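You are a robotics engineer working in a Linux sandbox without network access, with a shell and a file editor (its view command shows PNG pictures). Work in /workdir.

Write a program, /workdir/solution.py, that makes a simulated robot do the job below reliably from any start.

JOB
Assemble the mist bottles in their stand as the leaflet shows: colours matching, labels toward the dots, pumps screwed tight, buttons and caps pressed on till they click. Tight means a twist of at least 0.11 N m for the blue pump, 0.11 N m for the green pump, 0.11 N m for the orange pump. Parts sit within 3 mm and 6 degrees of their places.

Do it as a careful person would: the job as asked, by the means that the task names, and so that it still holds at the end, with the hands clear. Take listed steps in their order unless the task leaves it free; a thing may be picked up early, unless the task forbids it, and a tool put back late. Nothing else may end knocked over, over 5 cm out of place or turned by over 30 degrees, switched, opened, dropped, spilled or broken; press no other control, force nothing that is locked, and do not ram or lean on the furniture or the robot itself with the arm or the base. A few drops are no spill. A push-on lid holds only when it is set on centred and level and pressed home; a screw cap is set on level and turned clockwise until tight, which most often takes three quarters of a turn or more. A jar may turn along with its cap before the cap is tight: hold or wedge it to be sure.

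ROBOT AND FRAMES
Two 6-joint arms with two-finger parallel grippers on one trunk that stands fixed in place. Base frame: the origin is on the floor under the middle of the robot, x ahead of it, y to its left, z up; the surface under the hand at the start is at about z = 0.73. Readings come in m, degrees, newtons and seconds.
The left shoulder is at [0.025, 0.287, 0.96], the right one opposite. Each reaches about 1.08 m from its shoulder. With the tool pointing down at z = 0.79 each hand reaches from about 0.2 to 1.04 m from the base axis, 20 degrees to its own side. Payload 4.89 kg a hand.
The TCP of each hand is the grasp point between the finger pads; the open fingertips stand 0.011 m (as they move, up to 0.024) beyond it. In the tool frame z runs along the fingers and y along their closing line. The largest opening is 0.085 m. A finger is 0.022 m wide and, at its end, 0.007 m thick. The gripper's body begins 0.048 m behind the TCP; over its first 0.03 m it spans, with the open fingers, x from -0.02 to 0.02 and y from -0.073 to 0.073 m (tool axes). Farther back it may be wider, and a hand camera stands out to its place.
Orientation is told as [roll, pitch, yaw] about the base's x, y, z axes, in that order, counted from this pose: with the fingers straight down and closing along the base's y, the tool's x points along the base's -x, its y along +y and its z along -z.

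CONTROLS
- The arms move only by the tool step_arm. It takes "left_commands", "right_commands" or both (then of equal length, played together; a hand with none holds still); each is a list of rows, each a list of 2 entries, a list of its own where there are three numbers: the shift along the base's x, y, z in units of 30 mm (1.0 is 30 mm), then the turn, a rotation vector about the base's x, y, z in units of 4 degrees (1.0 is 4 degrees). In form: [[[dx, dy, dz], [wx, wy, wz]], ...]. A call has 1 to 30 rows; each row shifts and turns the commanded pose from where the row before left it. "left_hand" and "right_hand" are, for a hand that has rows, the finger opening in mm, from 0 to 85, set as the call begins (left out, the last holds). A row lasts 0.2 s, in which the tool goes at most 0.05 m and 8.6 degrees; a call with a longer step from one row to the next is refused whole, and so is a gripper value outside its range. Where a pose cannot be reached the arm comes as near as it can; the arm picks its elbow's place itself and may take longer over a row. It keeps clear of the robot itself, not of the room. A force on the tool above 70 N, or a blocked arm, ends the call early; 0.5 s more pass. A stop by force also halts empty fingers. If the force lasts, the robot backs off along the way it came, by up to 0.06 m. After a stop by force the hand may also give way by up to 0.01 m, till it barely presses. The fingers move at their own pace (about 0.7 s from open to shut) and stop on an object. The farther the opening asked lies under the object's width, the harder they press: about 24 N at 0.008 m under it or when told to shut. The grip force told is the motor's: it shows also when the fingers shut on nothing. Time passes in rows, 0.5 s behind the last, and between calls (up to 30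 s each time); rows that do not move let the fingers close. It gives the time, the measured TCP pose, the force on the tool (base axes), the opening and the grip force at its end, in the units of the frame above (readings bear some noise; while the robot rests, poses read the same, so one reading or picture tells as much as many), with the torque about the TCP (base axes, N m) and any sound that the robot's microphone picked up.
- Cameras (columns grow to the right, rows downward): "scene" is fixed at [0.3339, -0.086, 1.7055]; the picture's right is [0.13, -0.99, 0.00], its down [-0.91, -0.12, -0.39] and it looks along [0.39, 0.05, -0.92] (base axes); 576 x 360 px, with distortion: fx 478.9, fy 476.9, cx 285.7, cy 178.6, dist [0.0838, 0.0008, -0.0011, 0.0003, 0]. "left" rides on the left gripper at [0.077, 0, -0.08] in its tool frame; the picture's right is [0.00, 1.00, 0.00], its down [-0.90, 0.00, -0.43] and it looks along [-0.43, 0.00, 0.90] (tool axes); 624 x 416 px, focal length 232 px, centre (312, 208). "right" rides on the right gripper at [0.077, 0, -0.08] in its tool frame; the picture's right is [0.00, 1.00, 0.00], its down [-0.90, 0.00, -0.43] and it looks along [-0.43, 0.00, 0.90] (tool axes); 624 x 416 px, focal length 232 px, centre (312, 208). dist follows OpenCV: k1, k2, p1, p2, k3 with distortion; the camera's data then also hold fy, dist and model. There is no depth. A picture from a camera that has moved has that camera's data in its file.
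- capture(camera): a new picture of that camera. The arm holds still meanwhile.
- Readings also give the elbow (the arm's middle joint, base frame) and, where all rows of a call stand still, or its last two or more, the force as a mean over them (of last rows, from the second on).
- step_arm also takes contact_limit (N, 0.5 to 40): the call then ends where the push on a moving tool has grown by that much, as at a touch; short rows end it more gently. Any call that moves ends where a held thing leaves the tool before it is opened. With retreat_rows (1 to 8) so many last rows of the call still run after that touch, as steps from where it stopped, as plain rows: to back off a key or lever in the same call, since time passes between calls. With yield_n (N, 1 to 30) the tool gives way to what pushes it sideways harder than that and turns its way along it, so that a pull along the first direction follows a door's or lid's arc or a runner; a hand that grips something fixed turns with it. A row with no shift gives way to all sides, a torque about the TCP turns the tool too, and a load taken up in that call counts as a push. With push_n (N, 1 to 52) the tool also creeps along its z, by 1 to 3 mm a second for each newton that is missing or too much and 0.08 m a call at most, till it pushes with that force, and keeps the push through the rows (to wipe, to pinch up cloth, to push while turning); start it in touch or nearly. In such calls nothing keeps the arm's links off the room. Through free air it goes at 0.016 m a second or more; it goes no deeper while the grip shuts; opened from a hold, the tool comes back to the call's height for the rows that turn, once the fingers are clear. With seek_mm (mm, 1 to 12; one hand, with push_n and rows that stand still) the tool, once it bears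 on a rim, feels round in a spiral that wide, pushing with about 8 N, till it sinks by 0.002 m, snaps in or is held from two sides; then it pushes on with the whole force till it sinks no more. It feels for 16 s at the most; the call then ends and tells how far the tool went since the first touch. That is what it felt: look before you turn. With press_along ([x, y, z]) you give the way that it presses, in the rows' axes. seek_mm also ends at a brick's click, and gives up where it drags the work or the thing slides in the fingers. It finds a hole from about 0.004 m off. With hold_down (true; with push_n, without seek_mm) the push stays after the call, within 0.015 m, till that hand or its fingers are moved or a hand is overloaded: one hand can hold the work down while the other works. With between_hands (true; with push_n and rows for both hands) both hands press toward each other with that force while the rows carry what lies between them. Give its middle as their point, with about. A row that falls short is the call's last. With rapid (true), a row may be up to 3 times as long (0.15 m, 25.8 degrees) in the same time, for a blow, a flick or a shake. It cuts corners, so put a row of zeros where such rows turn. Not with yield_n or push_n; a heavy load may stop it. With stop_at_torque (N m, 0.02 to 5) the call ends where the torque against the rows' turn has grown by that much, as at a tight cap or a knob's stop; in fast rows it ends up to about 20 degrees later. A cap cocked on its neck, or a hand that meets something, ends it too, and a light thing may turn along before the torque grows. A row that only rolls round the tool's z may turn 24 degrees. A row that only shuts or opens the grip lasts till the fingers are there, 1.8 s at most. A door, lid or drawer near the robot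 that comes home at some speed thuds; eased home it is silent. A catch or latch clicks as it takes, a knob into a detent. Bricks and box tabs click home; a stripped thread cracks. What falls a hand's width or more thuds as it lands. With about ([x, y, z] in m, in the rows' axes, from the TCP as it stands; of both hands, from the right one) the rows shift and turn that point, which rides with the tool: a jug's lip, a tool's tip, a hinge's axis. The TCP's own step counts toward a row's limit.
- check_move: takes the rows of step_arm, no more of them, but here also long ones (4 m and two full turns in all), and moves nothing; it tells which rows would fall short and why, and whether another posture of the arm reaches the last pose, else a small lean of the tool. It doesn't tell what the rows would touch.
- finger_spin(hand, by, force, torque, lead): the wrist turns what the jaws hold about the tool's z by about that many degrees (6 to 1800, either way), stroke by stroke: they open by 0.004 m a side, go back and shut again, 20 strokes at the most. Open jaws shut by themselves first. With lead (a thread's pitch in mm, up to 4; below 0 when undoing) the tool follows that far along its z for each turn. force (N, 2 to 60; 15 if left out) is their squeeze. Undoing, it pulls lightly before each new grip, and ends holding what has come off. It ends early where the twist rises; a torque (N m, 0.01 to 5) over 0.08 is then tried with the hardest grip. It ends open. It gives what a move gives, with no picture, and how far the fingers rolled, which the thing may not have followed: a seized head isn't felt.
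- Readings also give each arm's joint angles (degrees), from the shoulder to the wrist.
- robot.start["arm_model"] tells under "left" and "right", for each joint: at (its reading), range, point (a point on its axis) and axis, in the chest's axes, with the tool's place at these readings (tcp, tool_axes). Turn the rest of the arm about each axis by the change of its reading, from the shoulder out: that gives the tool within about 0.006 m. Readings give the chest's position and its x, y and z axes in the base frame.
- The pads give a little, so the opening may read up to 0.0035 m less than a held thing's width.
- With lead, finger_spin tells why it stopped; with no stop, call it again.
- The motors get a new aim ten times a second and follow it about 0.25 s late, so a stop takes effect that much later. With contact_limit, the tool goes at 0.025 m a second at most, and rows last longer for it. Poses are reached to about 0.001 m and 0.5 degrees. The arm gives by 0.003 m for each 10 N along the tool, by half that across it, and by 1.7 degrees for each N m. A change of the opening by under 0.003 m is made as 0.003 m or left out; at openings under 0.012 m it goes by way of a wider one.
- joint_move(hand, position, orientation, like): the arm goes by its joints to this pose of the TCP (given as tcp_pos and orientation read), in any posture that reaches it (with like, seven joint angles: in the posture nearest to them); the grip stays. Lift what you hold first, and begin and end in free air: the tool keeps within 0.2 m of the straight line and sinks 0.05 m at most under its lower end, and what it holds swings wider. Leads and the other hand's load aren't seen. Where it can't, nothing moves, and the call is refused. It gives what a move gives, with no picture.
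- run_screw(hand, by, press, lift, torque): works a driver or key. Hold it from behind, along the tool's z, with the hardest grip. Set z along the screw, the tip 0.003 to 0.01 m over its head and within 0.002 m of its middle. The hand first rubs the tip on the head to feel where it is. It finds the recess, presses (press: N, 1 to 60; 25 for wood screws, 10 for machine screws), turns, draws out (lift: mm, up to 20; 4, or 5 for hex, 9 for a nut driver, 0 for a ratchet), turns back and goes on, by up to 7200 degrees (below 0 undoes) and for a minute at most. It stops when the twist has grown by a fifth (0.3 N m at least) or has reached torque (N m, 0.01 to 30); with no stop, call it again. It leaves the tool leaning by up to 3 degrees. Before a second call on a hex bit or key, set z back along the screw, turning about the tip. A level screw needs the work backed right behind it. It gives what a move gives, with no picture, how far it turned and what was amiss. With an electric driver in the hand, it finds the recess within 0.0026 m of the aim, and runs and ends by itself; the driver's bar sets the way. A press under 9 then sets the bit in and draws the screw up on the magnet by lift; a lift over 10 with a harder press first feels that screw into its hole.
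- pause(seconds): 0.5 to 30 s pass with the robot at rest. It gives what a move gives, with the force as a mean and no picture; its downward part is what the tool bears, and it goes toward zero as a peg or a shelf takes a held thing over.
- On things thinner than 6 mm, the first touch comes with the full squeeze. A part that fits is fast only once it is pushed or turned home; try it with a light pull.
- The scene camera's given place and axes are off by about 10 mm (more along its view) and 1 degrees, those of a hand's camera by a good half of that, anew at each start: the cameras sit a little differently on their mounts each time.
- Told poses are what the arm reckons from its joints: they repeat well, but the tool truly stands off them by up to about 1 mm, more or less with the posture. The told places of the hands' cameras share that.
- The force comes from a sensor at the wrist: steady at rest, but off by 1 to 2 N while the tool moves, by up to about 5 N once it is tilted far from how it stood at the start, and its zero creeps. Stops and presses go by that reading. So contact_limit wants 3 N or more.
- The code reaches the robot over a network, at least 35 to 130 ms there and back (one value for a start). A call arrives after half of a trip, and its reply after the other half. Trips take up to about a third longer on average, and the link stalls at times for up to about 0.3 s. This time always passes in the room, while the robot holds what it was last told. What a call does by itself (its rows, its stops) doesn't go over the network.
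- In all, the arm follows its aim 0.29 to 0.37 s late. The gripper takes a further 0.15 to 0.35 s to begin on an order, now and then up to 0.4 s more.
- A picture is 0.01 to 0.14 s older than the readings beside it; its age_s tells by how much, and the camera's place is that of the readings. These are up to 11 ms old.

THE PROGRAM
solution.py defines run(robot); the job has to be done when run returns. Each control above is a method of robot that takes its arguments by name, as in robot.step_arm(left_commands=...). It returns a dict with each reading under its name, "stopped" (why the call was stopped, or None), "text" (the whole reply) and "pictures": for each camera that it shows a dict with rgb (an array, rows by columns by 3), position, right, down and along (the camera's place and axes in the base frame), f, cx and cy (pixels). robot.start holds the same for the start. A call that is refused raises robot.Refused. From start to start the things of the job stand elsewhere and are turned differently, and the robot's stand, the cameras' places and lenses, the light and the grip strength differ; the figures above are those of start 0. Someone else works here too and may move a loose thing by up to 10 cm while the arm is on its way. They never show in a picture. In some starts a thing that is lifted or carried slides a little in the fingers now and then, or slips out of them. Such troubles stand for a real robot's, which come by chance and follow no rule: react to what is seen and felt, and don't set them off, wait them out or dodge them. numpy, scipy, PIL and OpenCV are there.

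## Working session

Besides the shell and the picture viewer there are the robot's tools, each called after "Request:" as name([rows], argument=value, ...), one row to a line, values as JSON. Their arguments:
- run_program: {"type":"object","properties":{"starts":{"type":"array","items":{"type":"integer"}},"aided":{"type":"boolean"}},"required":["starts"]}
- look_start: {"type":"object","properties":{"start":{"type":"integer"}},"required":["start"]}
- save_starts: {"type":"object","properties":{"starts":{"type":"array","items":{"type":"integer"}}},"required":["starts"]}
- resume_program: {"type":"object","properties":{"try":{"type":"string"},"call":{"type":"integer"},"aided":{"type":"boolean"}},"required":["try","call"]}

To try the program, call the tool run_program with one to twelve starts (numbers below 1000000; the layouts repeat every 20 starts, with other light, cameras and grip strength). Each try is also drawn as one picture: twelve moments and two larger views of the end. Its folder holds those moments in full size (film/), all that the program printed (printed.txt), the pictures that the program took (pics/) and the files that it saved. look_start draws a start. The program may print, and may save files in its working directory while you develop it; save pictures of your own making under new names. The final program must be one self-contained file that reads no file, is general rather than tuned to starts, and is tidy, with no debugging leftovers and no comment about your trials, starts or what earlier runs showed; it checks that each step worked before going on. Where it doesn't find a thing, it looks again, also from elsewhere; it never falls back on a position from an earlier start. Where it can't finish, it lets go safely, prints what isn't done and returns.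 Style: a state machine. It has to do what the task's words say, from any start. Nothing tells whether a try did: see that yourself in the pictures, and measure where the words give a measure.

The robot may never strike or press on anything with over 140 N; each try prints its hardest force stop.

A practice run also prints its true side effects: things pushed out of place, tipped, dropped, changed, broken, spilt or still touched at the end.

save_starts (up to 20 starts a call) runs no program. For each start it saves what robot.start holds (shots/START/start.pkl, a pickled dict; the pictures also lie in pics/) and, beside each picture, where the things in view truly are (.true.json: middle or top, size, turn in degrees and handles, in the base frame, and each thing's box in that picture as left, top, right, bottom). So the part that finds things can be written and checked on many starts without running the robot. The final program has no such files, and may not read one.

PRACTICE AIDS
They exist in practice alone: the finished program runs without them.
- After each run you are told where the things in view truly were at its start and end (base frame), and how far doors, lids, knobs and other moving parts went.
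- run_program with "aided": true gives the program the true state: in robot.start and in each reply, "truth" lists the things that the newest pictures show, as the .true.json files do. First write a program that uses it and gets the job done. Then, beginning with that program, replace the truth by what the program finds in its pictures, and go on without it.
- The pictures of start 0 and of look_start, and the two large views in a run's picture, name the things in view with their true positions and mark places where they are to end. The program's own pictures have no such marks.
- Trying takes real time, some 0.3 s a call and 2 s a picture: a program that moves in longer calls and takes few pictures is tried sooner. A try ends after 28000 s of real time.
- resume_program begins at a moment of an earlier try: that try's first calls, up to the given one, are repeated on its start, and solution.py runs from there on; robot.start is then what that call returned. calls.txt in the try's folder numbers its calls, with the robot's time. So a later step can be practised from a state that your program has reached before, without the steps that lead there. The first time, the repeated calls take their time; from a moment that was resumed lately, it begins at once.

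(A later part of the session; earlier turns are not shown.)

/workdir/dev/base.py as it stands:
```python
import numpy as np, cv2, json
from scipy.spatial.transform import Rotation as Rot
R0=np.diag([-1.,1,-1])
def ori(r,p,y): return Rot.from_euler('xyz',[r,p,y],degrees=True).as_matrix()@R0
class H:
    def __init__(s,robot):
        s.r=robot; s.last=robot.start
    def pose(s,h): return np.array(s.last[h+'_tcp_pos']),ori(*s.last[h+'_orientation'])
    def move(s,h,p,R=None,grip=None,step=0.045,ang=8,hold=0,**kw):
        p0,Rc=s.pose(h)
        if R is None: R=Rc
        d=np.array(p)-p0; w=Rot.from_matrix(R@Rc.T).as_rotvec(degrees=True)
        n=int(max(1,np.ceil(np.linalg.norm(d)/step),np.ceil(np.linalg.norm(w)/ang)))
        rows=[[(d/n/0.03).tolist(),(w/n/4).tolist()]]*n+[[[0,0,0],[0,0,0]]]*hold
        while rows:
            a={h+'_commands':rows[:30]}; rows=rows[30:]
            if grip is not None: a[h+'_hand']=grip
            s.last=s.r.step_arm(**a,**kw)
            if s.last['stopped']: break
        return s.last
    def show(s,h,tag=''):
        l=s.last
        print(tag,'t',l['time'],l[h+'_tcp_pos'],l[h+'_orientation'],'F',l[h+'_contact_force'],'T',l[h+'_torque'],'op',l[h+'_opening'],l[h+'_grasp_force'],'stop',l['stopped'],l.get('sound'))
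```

View /workdir/dev/m.png

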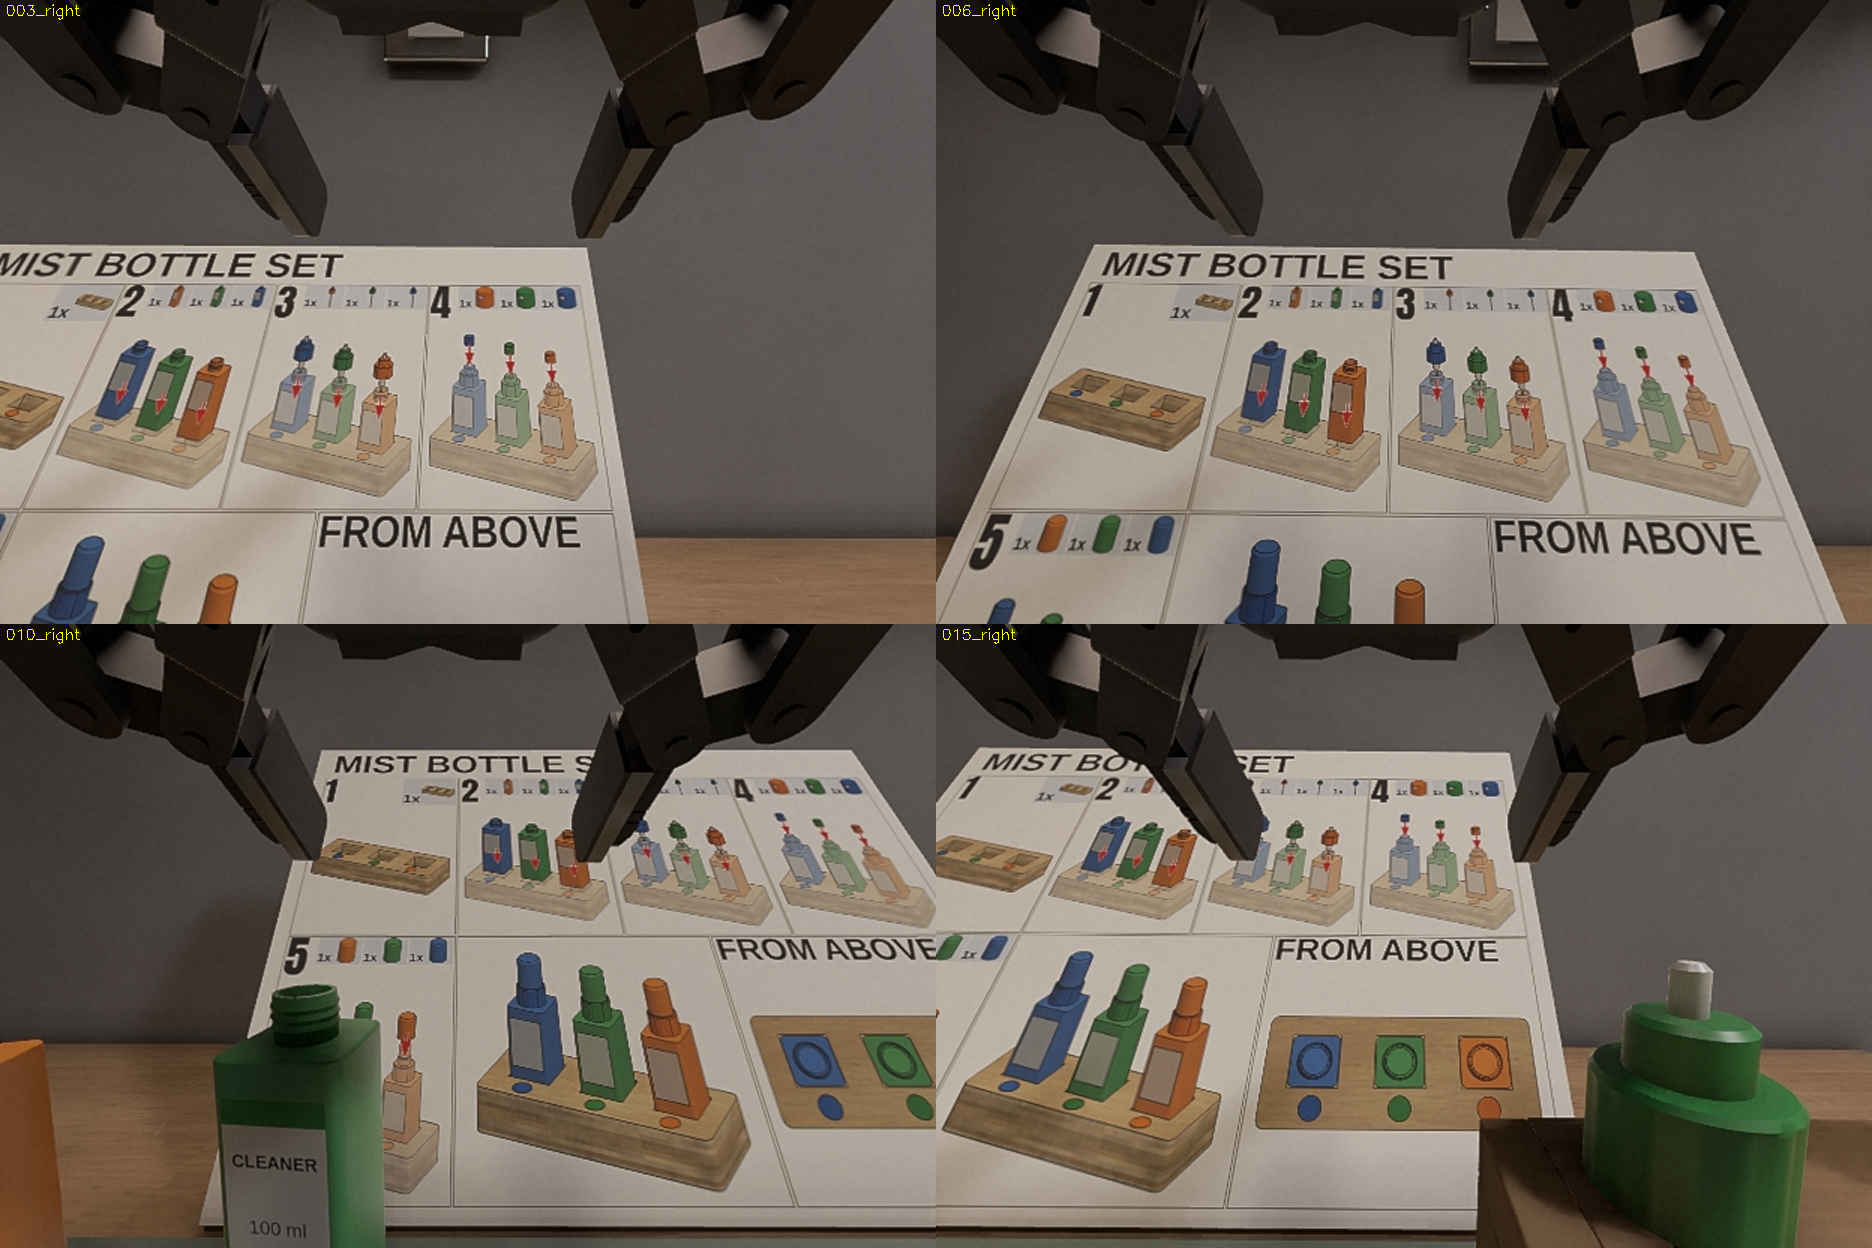

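View /workdir/dev/m2.png

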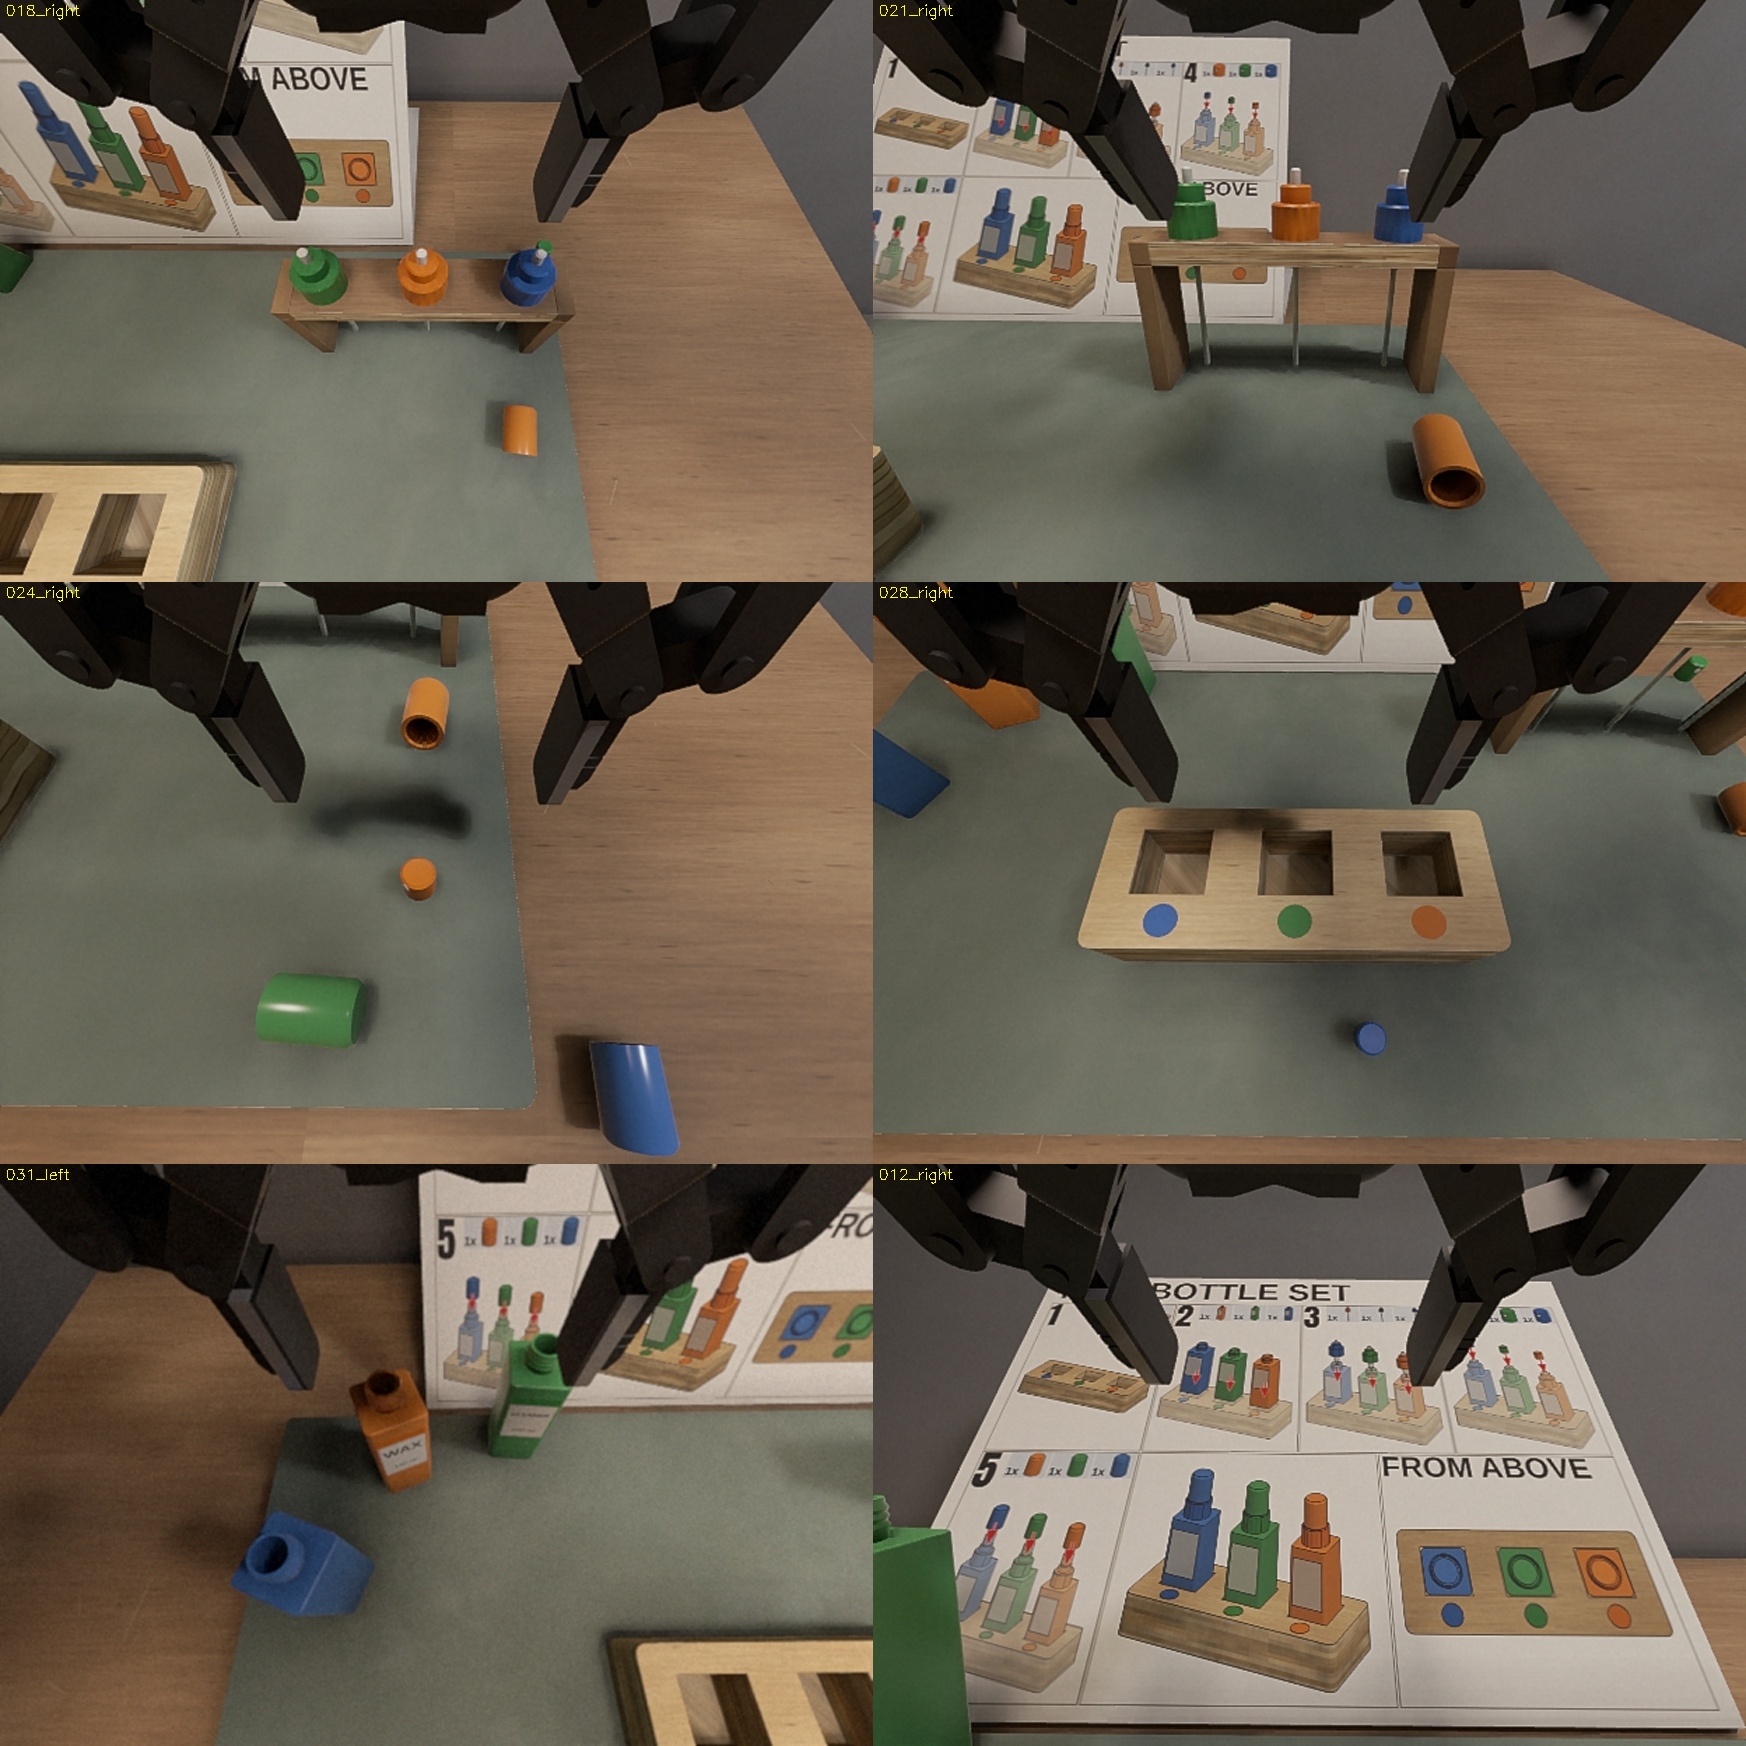

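```bash
cd /workdir && cat dev/base.py - > solution.py <<'E'
import pickle
def run(robot):
    h=H(robot); log=[]
    def cap(c,tag):
        r=robot.capture(camera=c); p=dict(r['pictures'][c]); p['tag']=tag; p['cam']=c
        p['read']={k:v for k,v in h.last.items() if k not in('pictures','text')}
        log.append(p)
    h.move('left',[0.6,0.35,1.05]); h.show('left')
    h.move('right',[0.62,-0.1,0.9],ori(0,-10,20)); h.show('right')
    for i in range(3):
        h.last=robot.step_arm(right_commands=[[[0,0,0],[0,0,0]]]); h.show('right','zero')
    for hand in ('right','left'):
        for (yaw,tilt,d) in [(0,0,.13),(0,0,.22),(70,0,.15),(140,0,.15),(70,-25,.15),(0,-25,.15),(0,25,.15),(-70,0,.15),(-140,0,.15),(-70,25,.15),(0,0,.16)]:
            R=Rot.from_euler('z',yaw,degrees=True).as_matrix()@ori(0,tilt,0)
            c=np.array([0.665,0,0.778])-d*(R@np.array([-.43,0,.9])+0.2*R@np.array([.9,0,.43]))
            p=c-R@np.array([.077,0,-.08]); p[2]=max(p[2],0.83)
            h.move(hand,p,R,hold=3); h.show(hand,str(np.round(p,4))); cap(hand,'cal')
        s=1 if hand=='left' else -1
        h.move(hand,[0.55,0.1*s,0.95],ori(0,0,0))
        for w in (85,60,45,35,22,14,0):
            h.move(hand,[0.50,0.0,0.775],ori(0,0,0),grip=w,hold=4)
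            if hand=='right' or w==0: cap(hand,'fingers')
            h.move(hand,[0.50,0.0,0.73],contact_limit=4,step=0.004); h.show(hand,'touch %d'%w)
            h.last=robot.pause(seconds=0.5); h.show(hand,'   rest')
        h.move(hand,[0.5,0.0,0.95],ori(0,0,0),grip=85)
        h.move(hand,[0.5,0.35*s,1.0],ori(0,0,0))
    h.move('left',[0.66,0.0,0.86],ori(0,0,0),hold=2)
    h.move('right',[0.42,-0.2,0.97],ori(0,-64.5,0),hold=2)
    h.move('right',[0.48,0.0,0.99],ori(0,-55,0),hold=2);h.show('right')
    for w in (85,50,30,0):
        h.move('left',[0.66,0.0,0.86],ori(0,0,0),grip=w,hold=5); h.show('left'); cap('right','grip')
    h.move('left',[0.66,0.0,0.86],ori(0,0,90),grip=30,hold=5); h.show('left'); cap('right','grip')
    h.move('left',[0.66,0.0,0.86],ori(0,0,165),grip=30,hold=5); h.show('left'); cap('right','grip')
    pickle.dump(log,open('log.pkl','wb'))
E
```

```text
(no output)
```

Request:
run_program(starts=[0])

```text
start 0: the program ran to its end; ended at 187 s after 120 calls; force stops 0; side effects: none; picture: runs/004_start0/film.png
truly, at the start (base frame, m): blue mist bottle middle [0.744, 0.267, 0.795], turned 159.0 degrees; green mist bottle middle [0.85, 0.142, 0.795], turned -95.0 degrees; orange mist bottle middle [0.826, 0.228, 0.795], turned -68.0 degrees; blue pump middle [0.8, -0.28, 0.807], turned -90.0 degrees; blue spray button middle [0.595, -0.036, 0.749], turned 77.0 degrees; blue dust cap middle [0.56, -0.362, 0.741], turned -92.0 degrees; green pump middle [0.8, -0.17, 0.807], turned -90.0 degrees; green spray button middle [0.873, -0.325, 0.749], turned -97.0 degrees; green dust cap middle [0.585, -0.255, 0.753], turned 88.0 degrees; orange pump middle [0.8, -0.225, 0.807], turned -90.0 degrees; orange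 spray button middle [0.635, -0.288, 0.749], turned -135.0 degrees; orange dust cap middle [0.728, -0.289, 0.753], turned 173.0 degrees; bottle stand middle [0.669, 0.0, 0.76], turned -90.0 degrees; mist bottle board middle [0.715, 0.0, 0.78], turned -90.0 degrees
truly, at the end (base frame, m): blue mist bottle middle [0.744, 0.267, 0.795], turned 159.0 degrees; green mist bottle middle [0.85, 0.142, 0.795], turned -95.0 degrees; orange mist bottle middle [0.826, 0.228, 0.795], turned -68.0 degrees; blue pump middle [0.8, -0.28, 0.807], turned -90.0 degrees; blue spray button middle [0.595, -0.036, 0.749], turned 77.0 degrees; blue dust cap middle [0.56, -0.362, 0.741], turned -92.0 degrees; green pump middle [0.8, -0.17, 0.807], turned -90.0 degrees; green spray button middle [0.873, -0.325, 0.749], turned -97.0 degrees; green dust cap middle [0.585, -0.255, 0.753], turned 88.0 degrees; orange pump middle [0.8, -0.225, 0.807], turned -90.0 degrees; orange spray button middle [0.635, -0.288, 0.749], turned -135.0 degrees; orange dust cap middle [0.728, -0.289, 0.753], turned 173.0 degrees; bottle stand middle [0.669, 0.0, 0.76], turned -90.0 degrees; mist bottle board middle [0.715, 0.0, 0.78], turned -90.0 degrees; mist bottle leaflet middle [0.983, 0.0, 0.863], turned -90.0 degrees
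0] op 0.0452 0.0 stop None None
touch 35 t 143.2 [0.5003, 0.0001, 0.7531] [0.0, 0.0, -0.3] F [0.2, 0.1, 1.8] T [-0.03, 0.03, -0.01] op 0.0354 0.0 stop stopped in row 8 (left hand): the force on the tool changed by as much as was asked; the commanded pose now lies on the row's line, as far along as the tool got None
   rest t 144.3 [0.5003, 0.0001, 0.7531] [0.0, 0.0, -0.3] F [0.3, 0.1, 0.7] T [-0.01, 0.04, 0.01] op 0.0354 0.1 stop None None
touch 22 t 148.2 [0.5001, -0.0001, 0.7542] [0.0, 0.0, 0.2] F [0.7, 0.2, 0.6] T [0.01, 0.07, 0.01] op 0.0224 0.2 stop stopped in row 8 (left hand): the force on the tool changed by as much as was asked; the commanded pose now lies on the row's line, as far along as the tool got None
   rest t 149.3 [0.5, -0.0001, 0.7542] [0.0, 0.0, 0.2] F [0.2, -0.1, 0.4] T [0.04, 0.03, 0.0] op 0.0224 0.0 stop None None
touch 14 t 153.2 [0.5001, -0.0002, 0.7544] [0.0, 0.0, 0.2] F [0.3, 0.2, 1.1] T [-0.03, 0.03, 0.01] op 0.0143 0.0 stop stopped in row 8 (left hand): the force on the tool changed by as much as was asked; the commanded pose now lies on the row's line, as far along as the tool got None
   rest t 154.3 [0.5, -0.0002, 0.7544] [0.0, 0.0, 0.2] F [0.1, 0.0, 0.8] T [0.0, 0.03, 0.01] op 0.0143 0.0 stop None None
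touch 0 t 158.3 [0.4997, -0.0002, 0.7543] [0.0, 0.0, -0.4] F [0.7, -0.1, 1.1] T [0.0, 0.06, 0.0] op 0.0 17.9 stop stopped in row 8 (left hand): the force on the tool changed by as much as was asked; the commanded pose now lies on the row's line, as far along as the tool got None
   rest t 159.4 [0.4996, -0.0002, 0.7543] [0.0, 0.0, -0.4] F [0.3, 0.0, 0.7] T [0.01, 0.05, 0.01] op 0.0 17.5 stop None None
 t 171.7 [0.4796, -0.0001, 0.9902] [0.4, -55.2, -0.1] F [0.4, 0.0, 0.7] T [-0.03, 0.13, -0.02] op 0.0853 0.0 stop None None
 t 173.7 [0.6594, 0.0004, 0.8601] [0.1, 0.0, 0.0] F [0.0, -0.2, 0.2] T [0.03, 0.03, 0.0] op 0.0853 0.0 stop None None
 t 175.7 [0.6604, -0.0006, 0.86] [0.1, 0.0, 0.0] F [0.1, 0.1, 0.3] T [-0.02, 0.03, 0.0] op 0.0503 0.1 stop None None
 t 177.8 [0.6604, 0.0004, 0.8598] [0.1, 0.0, 0.0] F [0.4, -0.2, 0.3] T [0.02, 0.08, 0.0] op 0.0303 0.1 stop None None
 t 179.9 [0.6592, 0.0005, 0.8599] [0.1, 0.0, 0.0] F [0.3, -0.2, 0.1] T [0.02, 0.05, -0.01] op 0.0 17.7 stop None None
 t 184.1 [0.6609, -0.0001, 0.8601] [-0.2, 0.0, 89.9] F [0.7, -0.2, 0.3] T [0.01, 0.11, 0.01] op 0.0299 0.1 stop None None
 t 186.8 [0.6609, 0.0013, 0.8601] [-0.2, 0.0, 151.0] F [0.5, -0.3, 0.5] T [0.03, 0.07, 0.01] op 0.0299 0.1 stop None None
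```

```bash
cd /workdir; ls runs; cat runs/004*/printed.txt | cut -c1-200
```

```text
002_start1
003_start0
004_start0
 t 1.9 [0.5996, 0.3498, 1.05] [-0.2, 0.0, 0.0] F [0.2, -0.2, -0.1] T [0.04, 0.02, -0.02] op 0.0853 0.1 stop None None
 t 4.2 [0.6189, -0.0997, 0.9001] [0.1, -9.7, 20.2] F [0.3, -0.3, 0.5] T [0.05, 0.05, 0.01] op 0.0853 0.1 stop None None
zero t 5.1 [0.6193, -0.1003, 0.9004] [0.2, -9.8, 20.1] F [0.3, -0.1, 0.3] T [0.05, 0.04, 0.01] op 0.0853 0.1 stop None None
zero t 6.1 [0.6193, -0.1002, 0.9004] [0.2, -9.8, 20.1] F [0.3, -0.2, 0.4] T [0.06, 0.04, 0.02] op 0.0853 0.0 stop None None
zero t 7.0 [0.6193, -0.1002, 0.9004] [0.2, -9.8, 20.1] F [0.2, -0.1, 0.2] T [0.04, 0.03, 0.02] op 0.0853 0.0 stop None None
[0.7095 0.     0.83  ] t 9.2 [0.7097, -0.0001, 0.8292] [-0.2, -0.3, 0.0] F [0.0, 0.0, 0.3] T [0.03, -0.03, 0.0] op 0.0853 0.2 stop None None
[0.687  0.     0.9149] t 11.1 [0.6875, 0.0006, 0.9158] [-0.2, 0.2, 0.0] F [-0.1, 0.1, 0.0] T [0.01, -0.03, -0.01] op 0.0853 0.1 stop None None
[0.6785 0.0371 0.8459] t 14.3 [0.6788, 0.037, 0.8455] [0.4, 0.1, 69.8] F [0.2, 0.3, 0.7] T [-0.02, 0.0, 0.0] op 0.0853 0.0 stop None None
[0.6347 0.0254 0.8459] t 17.6 [0.6347, 0.0257, 0.8457] [-0.1, -0.2, 140.2] F [0.5, -0.1, 0.0] T [0.06, 0.03, 0.03] op 0.0853 0.1 stop None None
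[0.6674 0.0067 0.8562] t 21.1 [0.6679, 0.0064, 0.8569] [-0.1, -25.2, 70.1] F [-0.9, 0.5, 1.5] T [-0.16, -0.07, -0.07] op 0.0853 0.0 stop None None
[0.6721 0.     0.8562] t 24.3 [0.672, 0.0006, 0.8556] [0.2, -25.0, -0.1] F [-0.1, 0.4, 0.6] T [-0.06, 0.05, -0.02] op 0.0853 0.1 stop None None
[0.7295 0.     0.83  ] t 27.2 [0.7291, -0.0007, 0.8295] [-0.2, 25.4, -0.2] F [-1.1, 0.0, 0.8] T [0.02, -0.21, -0.01] op 0.0853 0.0 stop None None
[ 0.6785 -0.0371  0.8459] t 30.8 [0.6787, -0.0367, 0.8456] [0.1, -0.1, -69.9] F [0.2, 0.2, 0.0] T [-0.01, 0.02, 0.0] op 0.0853 0.0 stop None None
[ 0.6347 -0.0254  0.8459] t 34.0 [0.6347, -0.0247, 0.8461] [-0.2, 0.2, -139.9] F [0.4, -0.1, 0.0] T [0.04, 0.04, 0.01] op 0.0853 0.1 stop None None
[ 0.6871 -0.0606  0.83  ] t 37.5 [0.6865, -0.0606, 0.8294] [-0.1, 24.8, -70.1] F [-1.4, 0.6, 1.8] T [-0.19, -0.25, -0.06] op 0.0853 0.0 stop None None
[0.702  0.     0.8558] t 41.0 [0.7011, 0.0002, 0.8554] [0.0, -0.1, -0.2] F [0.8, -0.1, 0.3] T [0.03, 0.11, 0.0] op 0.0853 0.0 stop None None
touch 85 t 48.5 [0.5004, 0.0, 0.7405] [-0.1, -0.1, -0.2] F [-0.3, -0.9, 2.7] T [0.09, -0.01, 0.02] op 0.0853 0.5 stop stopped in row 12 (right hand): the force on the tool changed by as much as was as
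   rest t 49.6 [0.5004, 0.0002, 0.7406] [-0.1, -0.1, -0.2] F [-0.4, -0.6, 2.1] T [0.08, -0.05, 0.0] op 0.0853 0.2 stop None None
touch 60 t 54.0 [0.5001, -0.0004, 0.7487] [-0.1, -0.1, -0.2] F [-0.6, -0.4, 2.1] T [0.07, -0.06, 0.01] op 0.0605 0.0 stop stopped in row 9 (right hand): the force on the tool changed by as much as was
   rest t 55.1 [0.5001, -0.0003, 0.7488] [-0.1, -0.1, -0.2] F [-0.4, -0.5, 1.9] T [0.06, -0.04, 0.0] op 0.0605 0.0 stop None None
touch 45 t 59.3 [0.5001, 0.0001, 0.7516] [-0.1, 0.3, 0.3] F [-0.2, -0.4, 1.1] T [0.02, -0.08, 0.0] op 0.0452 0.0 stop stopped in row 8 (right hand): the force on the tool changed by as much as was ask
   rest t 60.4 [0.5, 0.0002, 0.7516] [-0.1, 0.3, 0.3] F [-0.2, -0.1, 0.8] T [0.0, -0.07, 0.0] op 0.0452 0.0 stop None None
touch 35 t 64.5 [0.4997, -0.0003, 0.7528] [0.0, -0.1, -0.2] F [0.1, 0.3, 2.4] T [-0.04, 0.02, 0.0] op 0.0354 0.1 stop stopped in row 8 (right hand): the force on the tool changed by as much as was ask
   rest t 65.6 [0.4996, -0.0002, 0.7528] [0.0, -0.2, -0.2] F [0.2, 0.1, 1.5] T [-0.02, 0.03, 0.01] op 0.0354 0.0 stop None None
touch 22 t 69.7 [0.5004, 0.0002, 0.7537] [0.0, 0.2, 0.2] F [0.4, 0.0, 1.5] T [0.02, 0.03, 0.02] op 0.0224 0.1 stop stopped in row 8 (right hand): the force on the tool changed by as much as was asked;
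   rest t 70.8 [0.5004, 0.0002, 0.7537] [0.0, 0.2, 0.2] F [0.4, -0.1, 0.9] T [0.03, 0.05, 0.01] op 0.0224 0.0 stop None None
touch 14 t 74.8 [0.5001, 0.0001, 0.7539] [0.0, 0.2, 0.2] F [0.0, -0.5, 1.7] T [0.08, -0.03, 0.04] op 0.0143 0.0 stop stopped in row 8 (right hand): the force on the tool changed by as much as was aske
   rest t 75.9 [0.5001, 0.0001, 0.754] [0.0, 0.2, 0.2] F [0.1, -0.7, 1.3] T [0.11, -0.01, 0.04] op 0.0143 0.0 stop None None
touch 0 t 80.0 [0.4999, -0.0001, 0.7538] [0.0, -0.1, -0.2] F [-0.1, -0.2, 1.3] T [0.06, -0.06, 0.03] op 0.0 18.0 stop stopped in row 8 (right hand): the force on the tool changed by as much as was ask
   rest t 81.1 [0.4999, -0.0001, 0.7538] [0.0, -0.2, -0.2] F [-0.3, -0.4, 0.9] T [0.07, -0.04, 0.03] op 0.0 17.6 stop None None
[0.7095 0.     0.83  ] t 88.7 [0.7096, 0.0003, 0.8291] [0.0, 0.0, 0.1] F [0.2, -0.1, 0.5] T [0.02, 0.03, 0.0] op 0.0853 0.1 stop None None
[0.687  0.     0.9149] t 90.6 [0.6871, 0.0003, 0.9154] [0.0, 0.0, 0.1] F [0.3, 0.1, -0.1] T [-0.01, 0.06, -0.02] op 0.0853 0.1 stop None None
[0.6785 0.0371 0.8459] t 93.9 [0.6783, 0.0366, 0.8461] [0.0, 0.0, 69.7] F [0.5, -0.2, 0.7] T [0.04, 0.08, 0.0] op 0.0853 0.0 stop None None
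[0.6347 0.0254 0.8459] t 97.1 [0.635, 0.026, 0.8463] [-0.1, 0.0, 140.2] F [0.6, 0.4, 0.2] T [-0.05, 0.1, 0.01] op 0.0853 0.1 stop None None
[0.6674 0.0067 0.8562] t 100.6 [0.6671, 0.0069, 0.8561] [0.1, -25.3, 70.0] F [-0.1, -0.5, 0.5] T [0.06, 0.04, -0.03] op 0.0853 0.0 stop None None
[0.6721 0.     0.8562] t 103.9 [0.6728, -0.0002, 0.8564] [-0.3, -24.8, -0.1] F [-0.9, -0.1, 0.1] T [0.0, -0.08, -0.01] op 0.0853 0.1 stop None None
[0.7295 0.     0.83  ] t 106.8 [0.7292, 0.0002, 0.8294] [0.2, 25.2, 0.1] F [0.4, -0.1, 0.0] T [0.0, 0.03, 0.03] op 0.0853 0.1 stop None None
[ 0.6785 -0.0371  0.8459] t 110.2 [0.6782, -0.0374, 0.8462] [0.4, -0.1, -70.0] F [0.4, 0.1, -0.2] T [-0.02, 0.07, -0.01] op 0.0853 0.0 stop None None
[ 0.6347 -0.0254  0.8459] t 113.5 [0.635, -0.0259, 0.8459] [-0.1, -0.5, -140.0] F [0.7, -0.7, 0.1] T [0.11, 0.09, 0.0] op 0.0853 0.1 stop None None
[ 0.6871 -0.0606  0.83  ] t 117.0 [0.6873, -0.0602, 0.8297] [-0.3, 25.2, -70.0] F [0.1, -0.5, 0.7] T [0.05, 0.03, -0.02] op 0.0853 0.1 stop None None
[0.702  0.     0.8558] t 120.5 [0.7022, -0.0008, 0.8555] [0.1, 0.1, -0.3] F [0.1, -0.3, 0.1] T [0.05, 0.02, 0.0] op 0.0853 0.1 stop None None
touch 85 t 127.7 [0.4996, -0.0007, 0.741] [0.1, 0.1, -0.2] F [0.3, 0.7, 1.4] T [-0.06, 0.06, 0.0] op 0.0853 0.3 stop stopped in row 11 (left hand): the force on the tool changed by as much as was aske
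   rest t 128.8 [0.4995, 0.0004, 0.7413] [0.1, 0.2, -0.3] F [0.3, -0.1, 0.6] T [0.0, 0.06, 0.0] op 0.0853 0.0 stop None None
touch 60 t 133.0 [0.4998, -0.0006, 0.7489] [0.0, 0.0, 0.2] F [0.5, 0.0, 1.5] T [0.02, 0.06, 0.0] op 0.0605 0.1 stop stopped in row 9 (left hand): the force on the tool changed by as much as was asked;
   rest t 134.1 [0.4998, -0.0007, 0.7489] [0.0, 0.0, 0.2] F [0.4, 0.0, 0.9] T [0.04, 0.07, 0.01] op 0.0605 0.1 stop None None
touch 45 t 138.2 [0.5001, 0.0003, 0.7518] [0.0, 0.0, 0.2] F [0.8, -0.2, 1.4] T [0.03, 0.07, 0.0] op 0.0452 0.0 stop stopped in row 8 (left hand): the force on the tool changed by as much as was asked;
   rest t 139.3 [0.5001, 0.0003, 0.7518] [0.0, 0.0, 0.2] F [0.9, 0.1, 0.8] T [0.0, 0.15, 0.0] op 0.0452 0.0 stop None None
touch 35 t 143.2 [0.5003, 0.0001, 0.7531] [0.0, 0.0, -0.3] F [0.2, 0.1, 1.8] T [-0.03, 0.03, -0.01] op 0.0354 0.0 stop stopped in row 8 (left hand): the force on the tool changed by as much as was ask
   rest t 144.3 [0.5003, 0.0001, 0.7531] [0.0, 0.0, -0.3] F [0.3, 0.1, 0.7] T [-0.01, 0.04, 0.01] op 0.0354 0.1 stop None None
touch 22 t 148.2 [0.5001, -0.0001, 0.7542] [0.0, 0.0, 0.2] F [0.7, 0.2, 0.6] T [0.01, 0.07, 0.01] op 0.0224 0.2 stop stopped in row 8 (left hand): the force on the tool changed by as much as was asked
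   rest t 149.3 [0.5, -0.0001, 0.7542] [0.0, 0.0, 0.2] F [0.2, -0.1, 0.4] T [0.04, 0.03, 0.0] op 0.0224 0.0 stop None None
touch 14 t 153.2 [0.5001, -0.0002, 0.7544] [0.0, 0.0, 0.2] F [0.3, 0.2, 1.1] T [-0.03, 0.03, 0.01] op 0.0143 0.0 stop stopped in row 8 (left hand): the force on the tool changed by as much as was aske
   rest t 154.3 [0.5, -0.0002, 0.7544] [0.0, 0.0, 0.2] F [0.1, 0.0, 0.8] T [0.0, 0.03, 0.01] op 0.0143 0.0 stop None None
touch 0 t 158.3 [0.4997, -0.0002, 0.7543] [0.0, 0.0, -0.4] F [0.7, -0.1, 1.1] T [0.0, 0.06, 0.0] op 0.0 17.9 stop stopped in row 8 (left hand): the force on the tool changed by as much as was asked; t
   rest t 159.4 [0.4996, -0.0002, 0.7543] [0.0, 0.0, -0.4] F [0.3, 0.0, 0.7] T [0.01, 0.05, 0.01] op 0.0 17.5 stop None None
 t 171.7 [0.4796, -0.0001, 0.9902] [0.4, -55.2, -0.1] F [0.4, 0.0, 0.7] T [-0.03, 0.13, -0.02] op 0.0853 0.0 stop None None
 t 173.7 [0.6594, 0.0004, 0.8601] [0.1, 0.0, 0.0] F [0.0, -0.2, 0.2] T [0.03, 0.03, 0.0] op 0.0853 0.0 stop None None
 t 175.7 [0.6604, -0.0006, 0.86] [0.1, 0.0, 0.0] F [0.1, 0.1, 0.3] T [-0.02, 0.03, 0.0] op 0.0503 0.1 stop None None
 t 177.8 [0.6604, 0.0004, 0.8598] [0.1, 0.0, 0.0] F [0.4, -0.2, 0.3] T [0.02, 0.08, 0.0] op 0.0303 0.1 stop None None
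 t 179.9 [0.6592, 0.0005, 0.8599] [0.1, 0.0, 0.0] F [0.3, -0.2, 0.1] T [0.02, 0.05, -0.01] op 0.0 17.7 stop None None
 t 184.1 [0.6609, -0.0001, 0.8601] [-0.2, 0.0, 89.9] F [0.7, -0.2, 0.3] T [0.01, 0.11, 0.01] op 0.0299 0.1 stop None None
 t 186.8 [0.6609, 0.0013, 0.8601] [-0.2, 0.0, 151.0] F [0.5, -0.3, 0.5] T [0.03, 0.07, 0.01] op 0.0299 0.1 stop None None
```

```bash
cd /workdir && ls runs/004_start0 && cat > dev/t1.py <<'E'
import pickle,cv2,numpy as np
L=pickle.load(open('runs/004_start0/log.pkl','rb'))
G=[p for p in L if p['tag']=='grip']
ims=[cv2.resize(p['rgb'][::-1,::-1,::-1][0:416,156:468],None,fx=2,fy=2,interpolation=cv2.INTER_CUBIC) for p in G]
ims=[(255*(i/255.)**0.6).astype(np.uint8) for i in ims]
cv2.imwrite('dev/m.png',np.vstack([np.hstack(ims[:3]),np.hstack(ims[3:])]))
G=[p for p in L if p['tag']=='cal']
ims=[cv2.resize(p['rgb'][::-1,::-1,::-1],None,fx=.5,fy=.5) for p in G]+[np.zeros((208,312,3),np.uint8)]*2
cv2.imwrite('dev/m2.png',np.vstack([np.hstack(ims[i:i+6]) for i in range(0,24,6)]))
E
python3 dev/t1.py
```

```text
calls.txt
film
film.png
log.pkl
pics
printed.txt
solution.py
```

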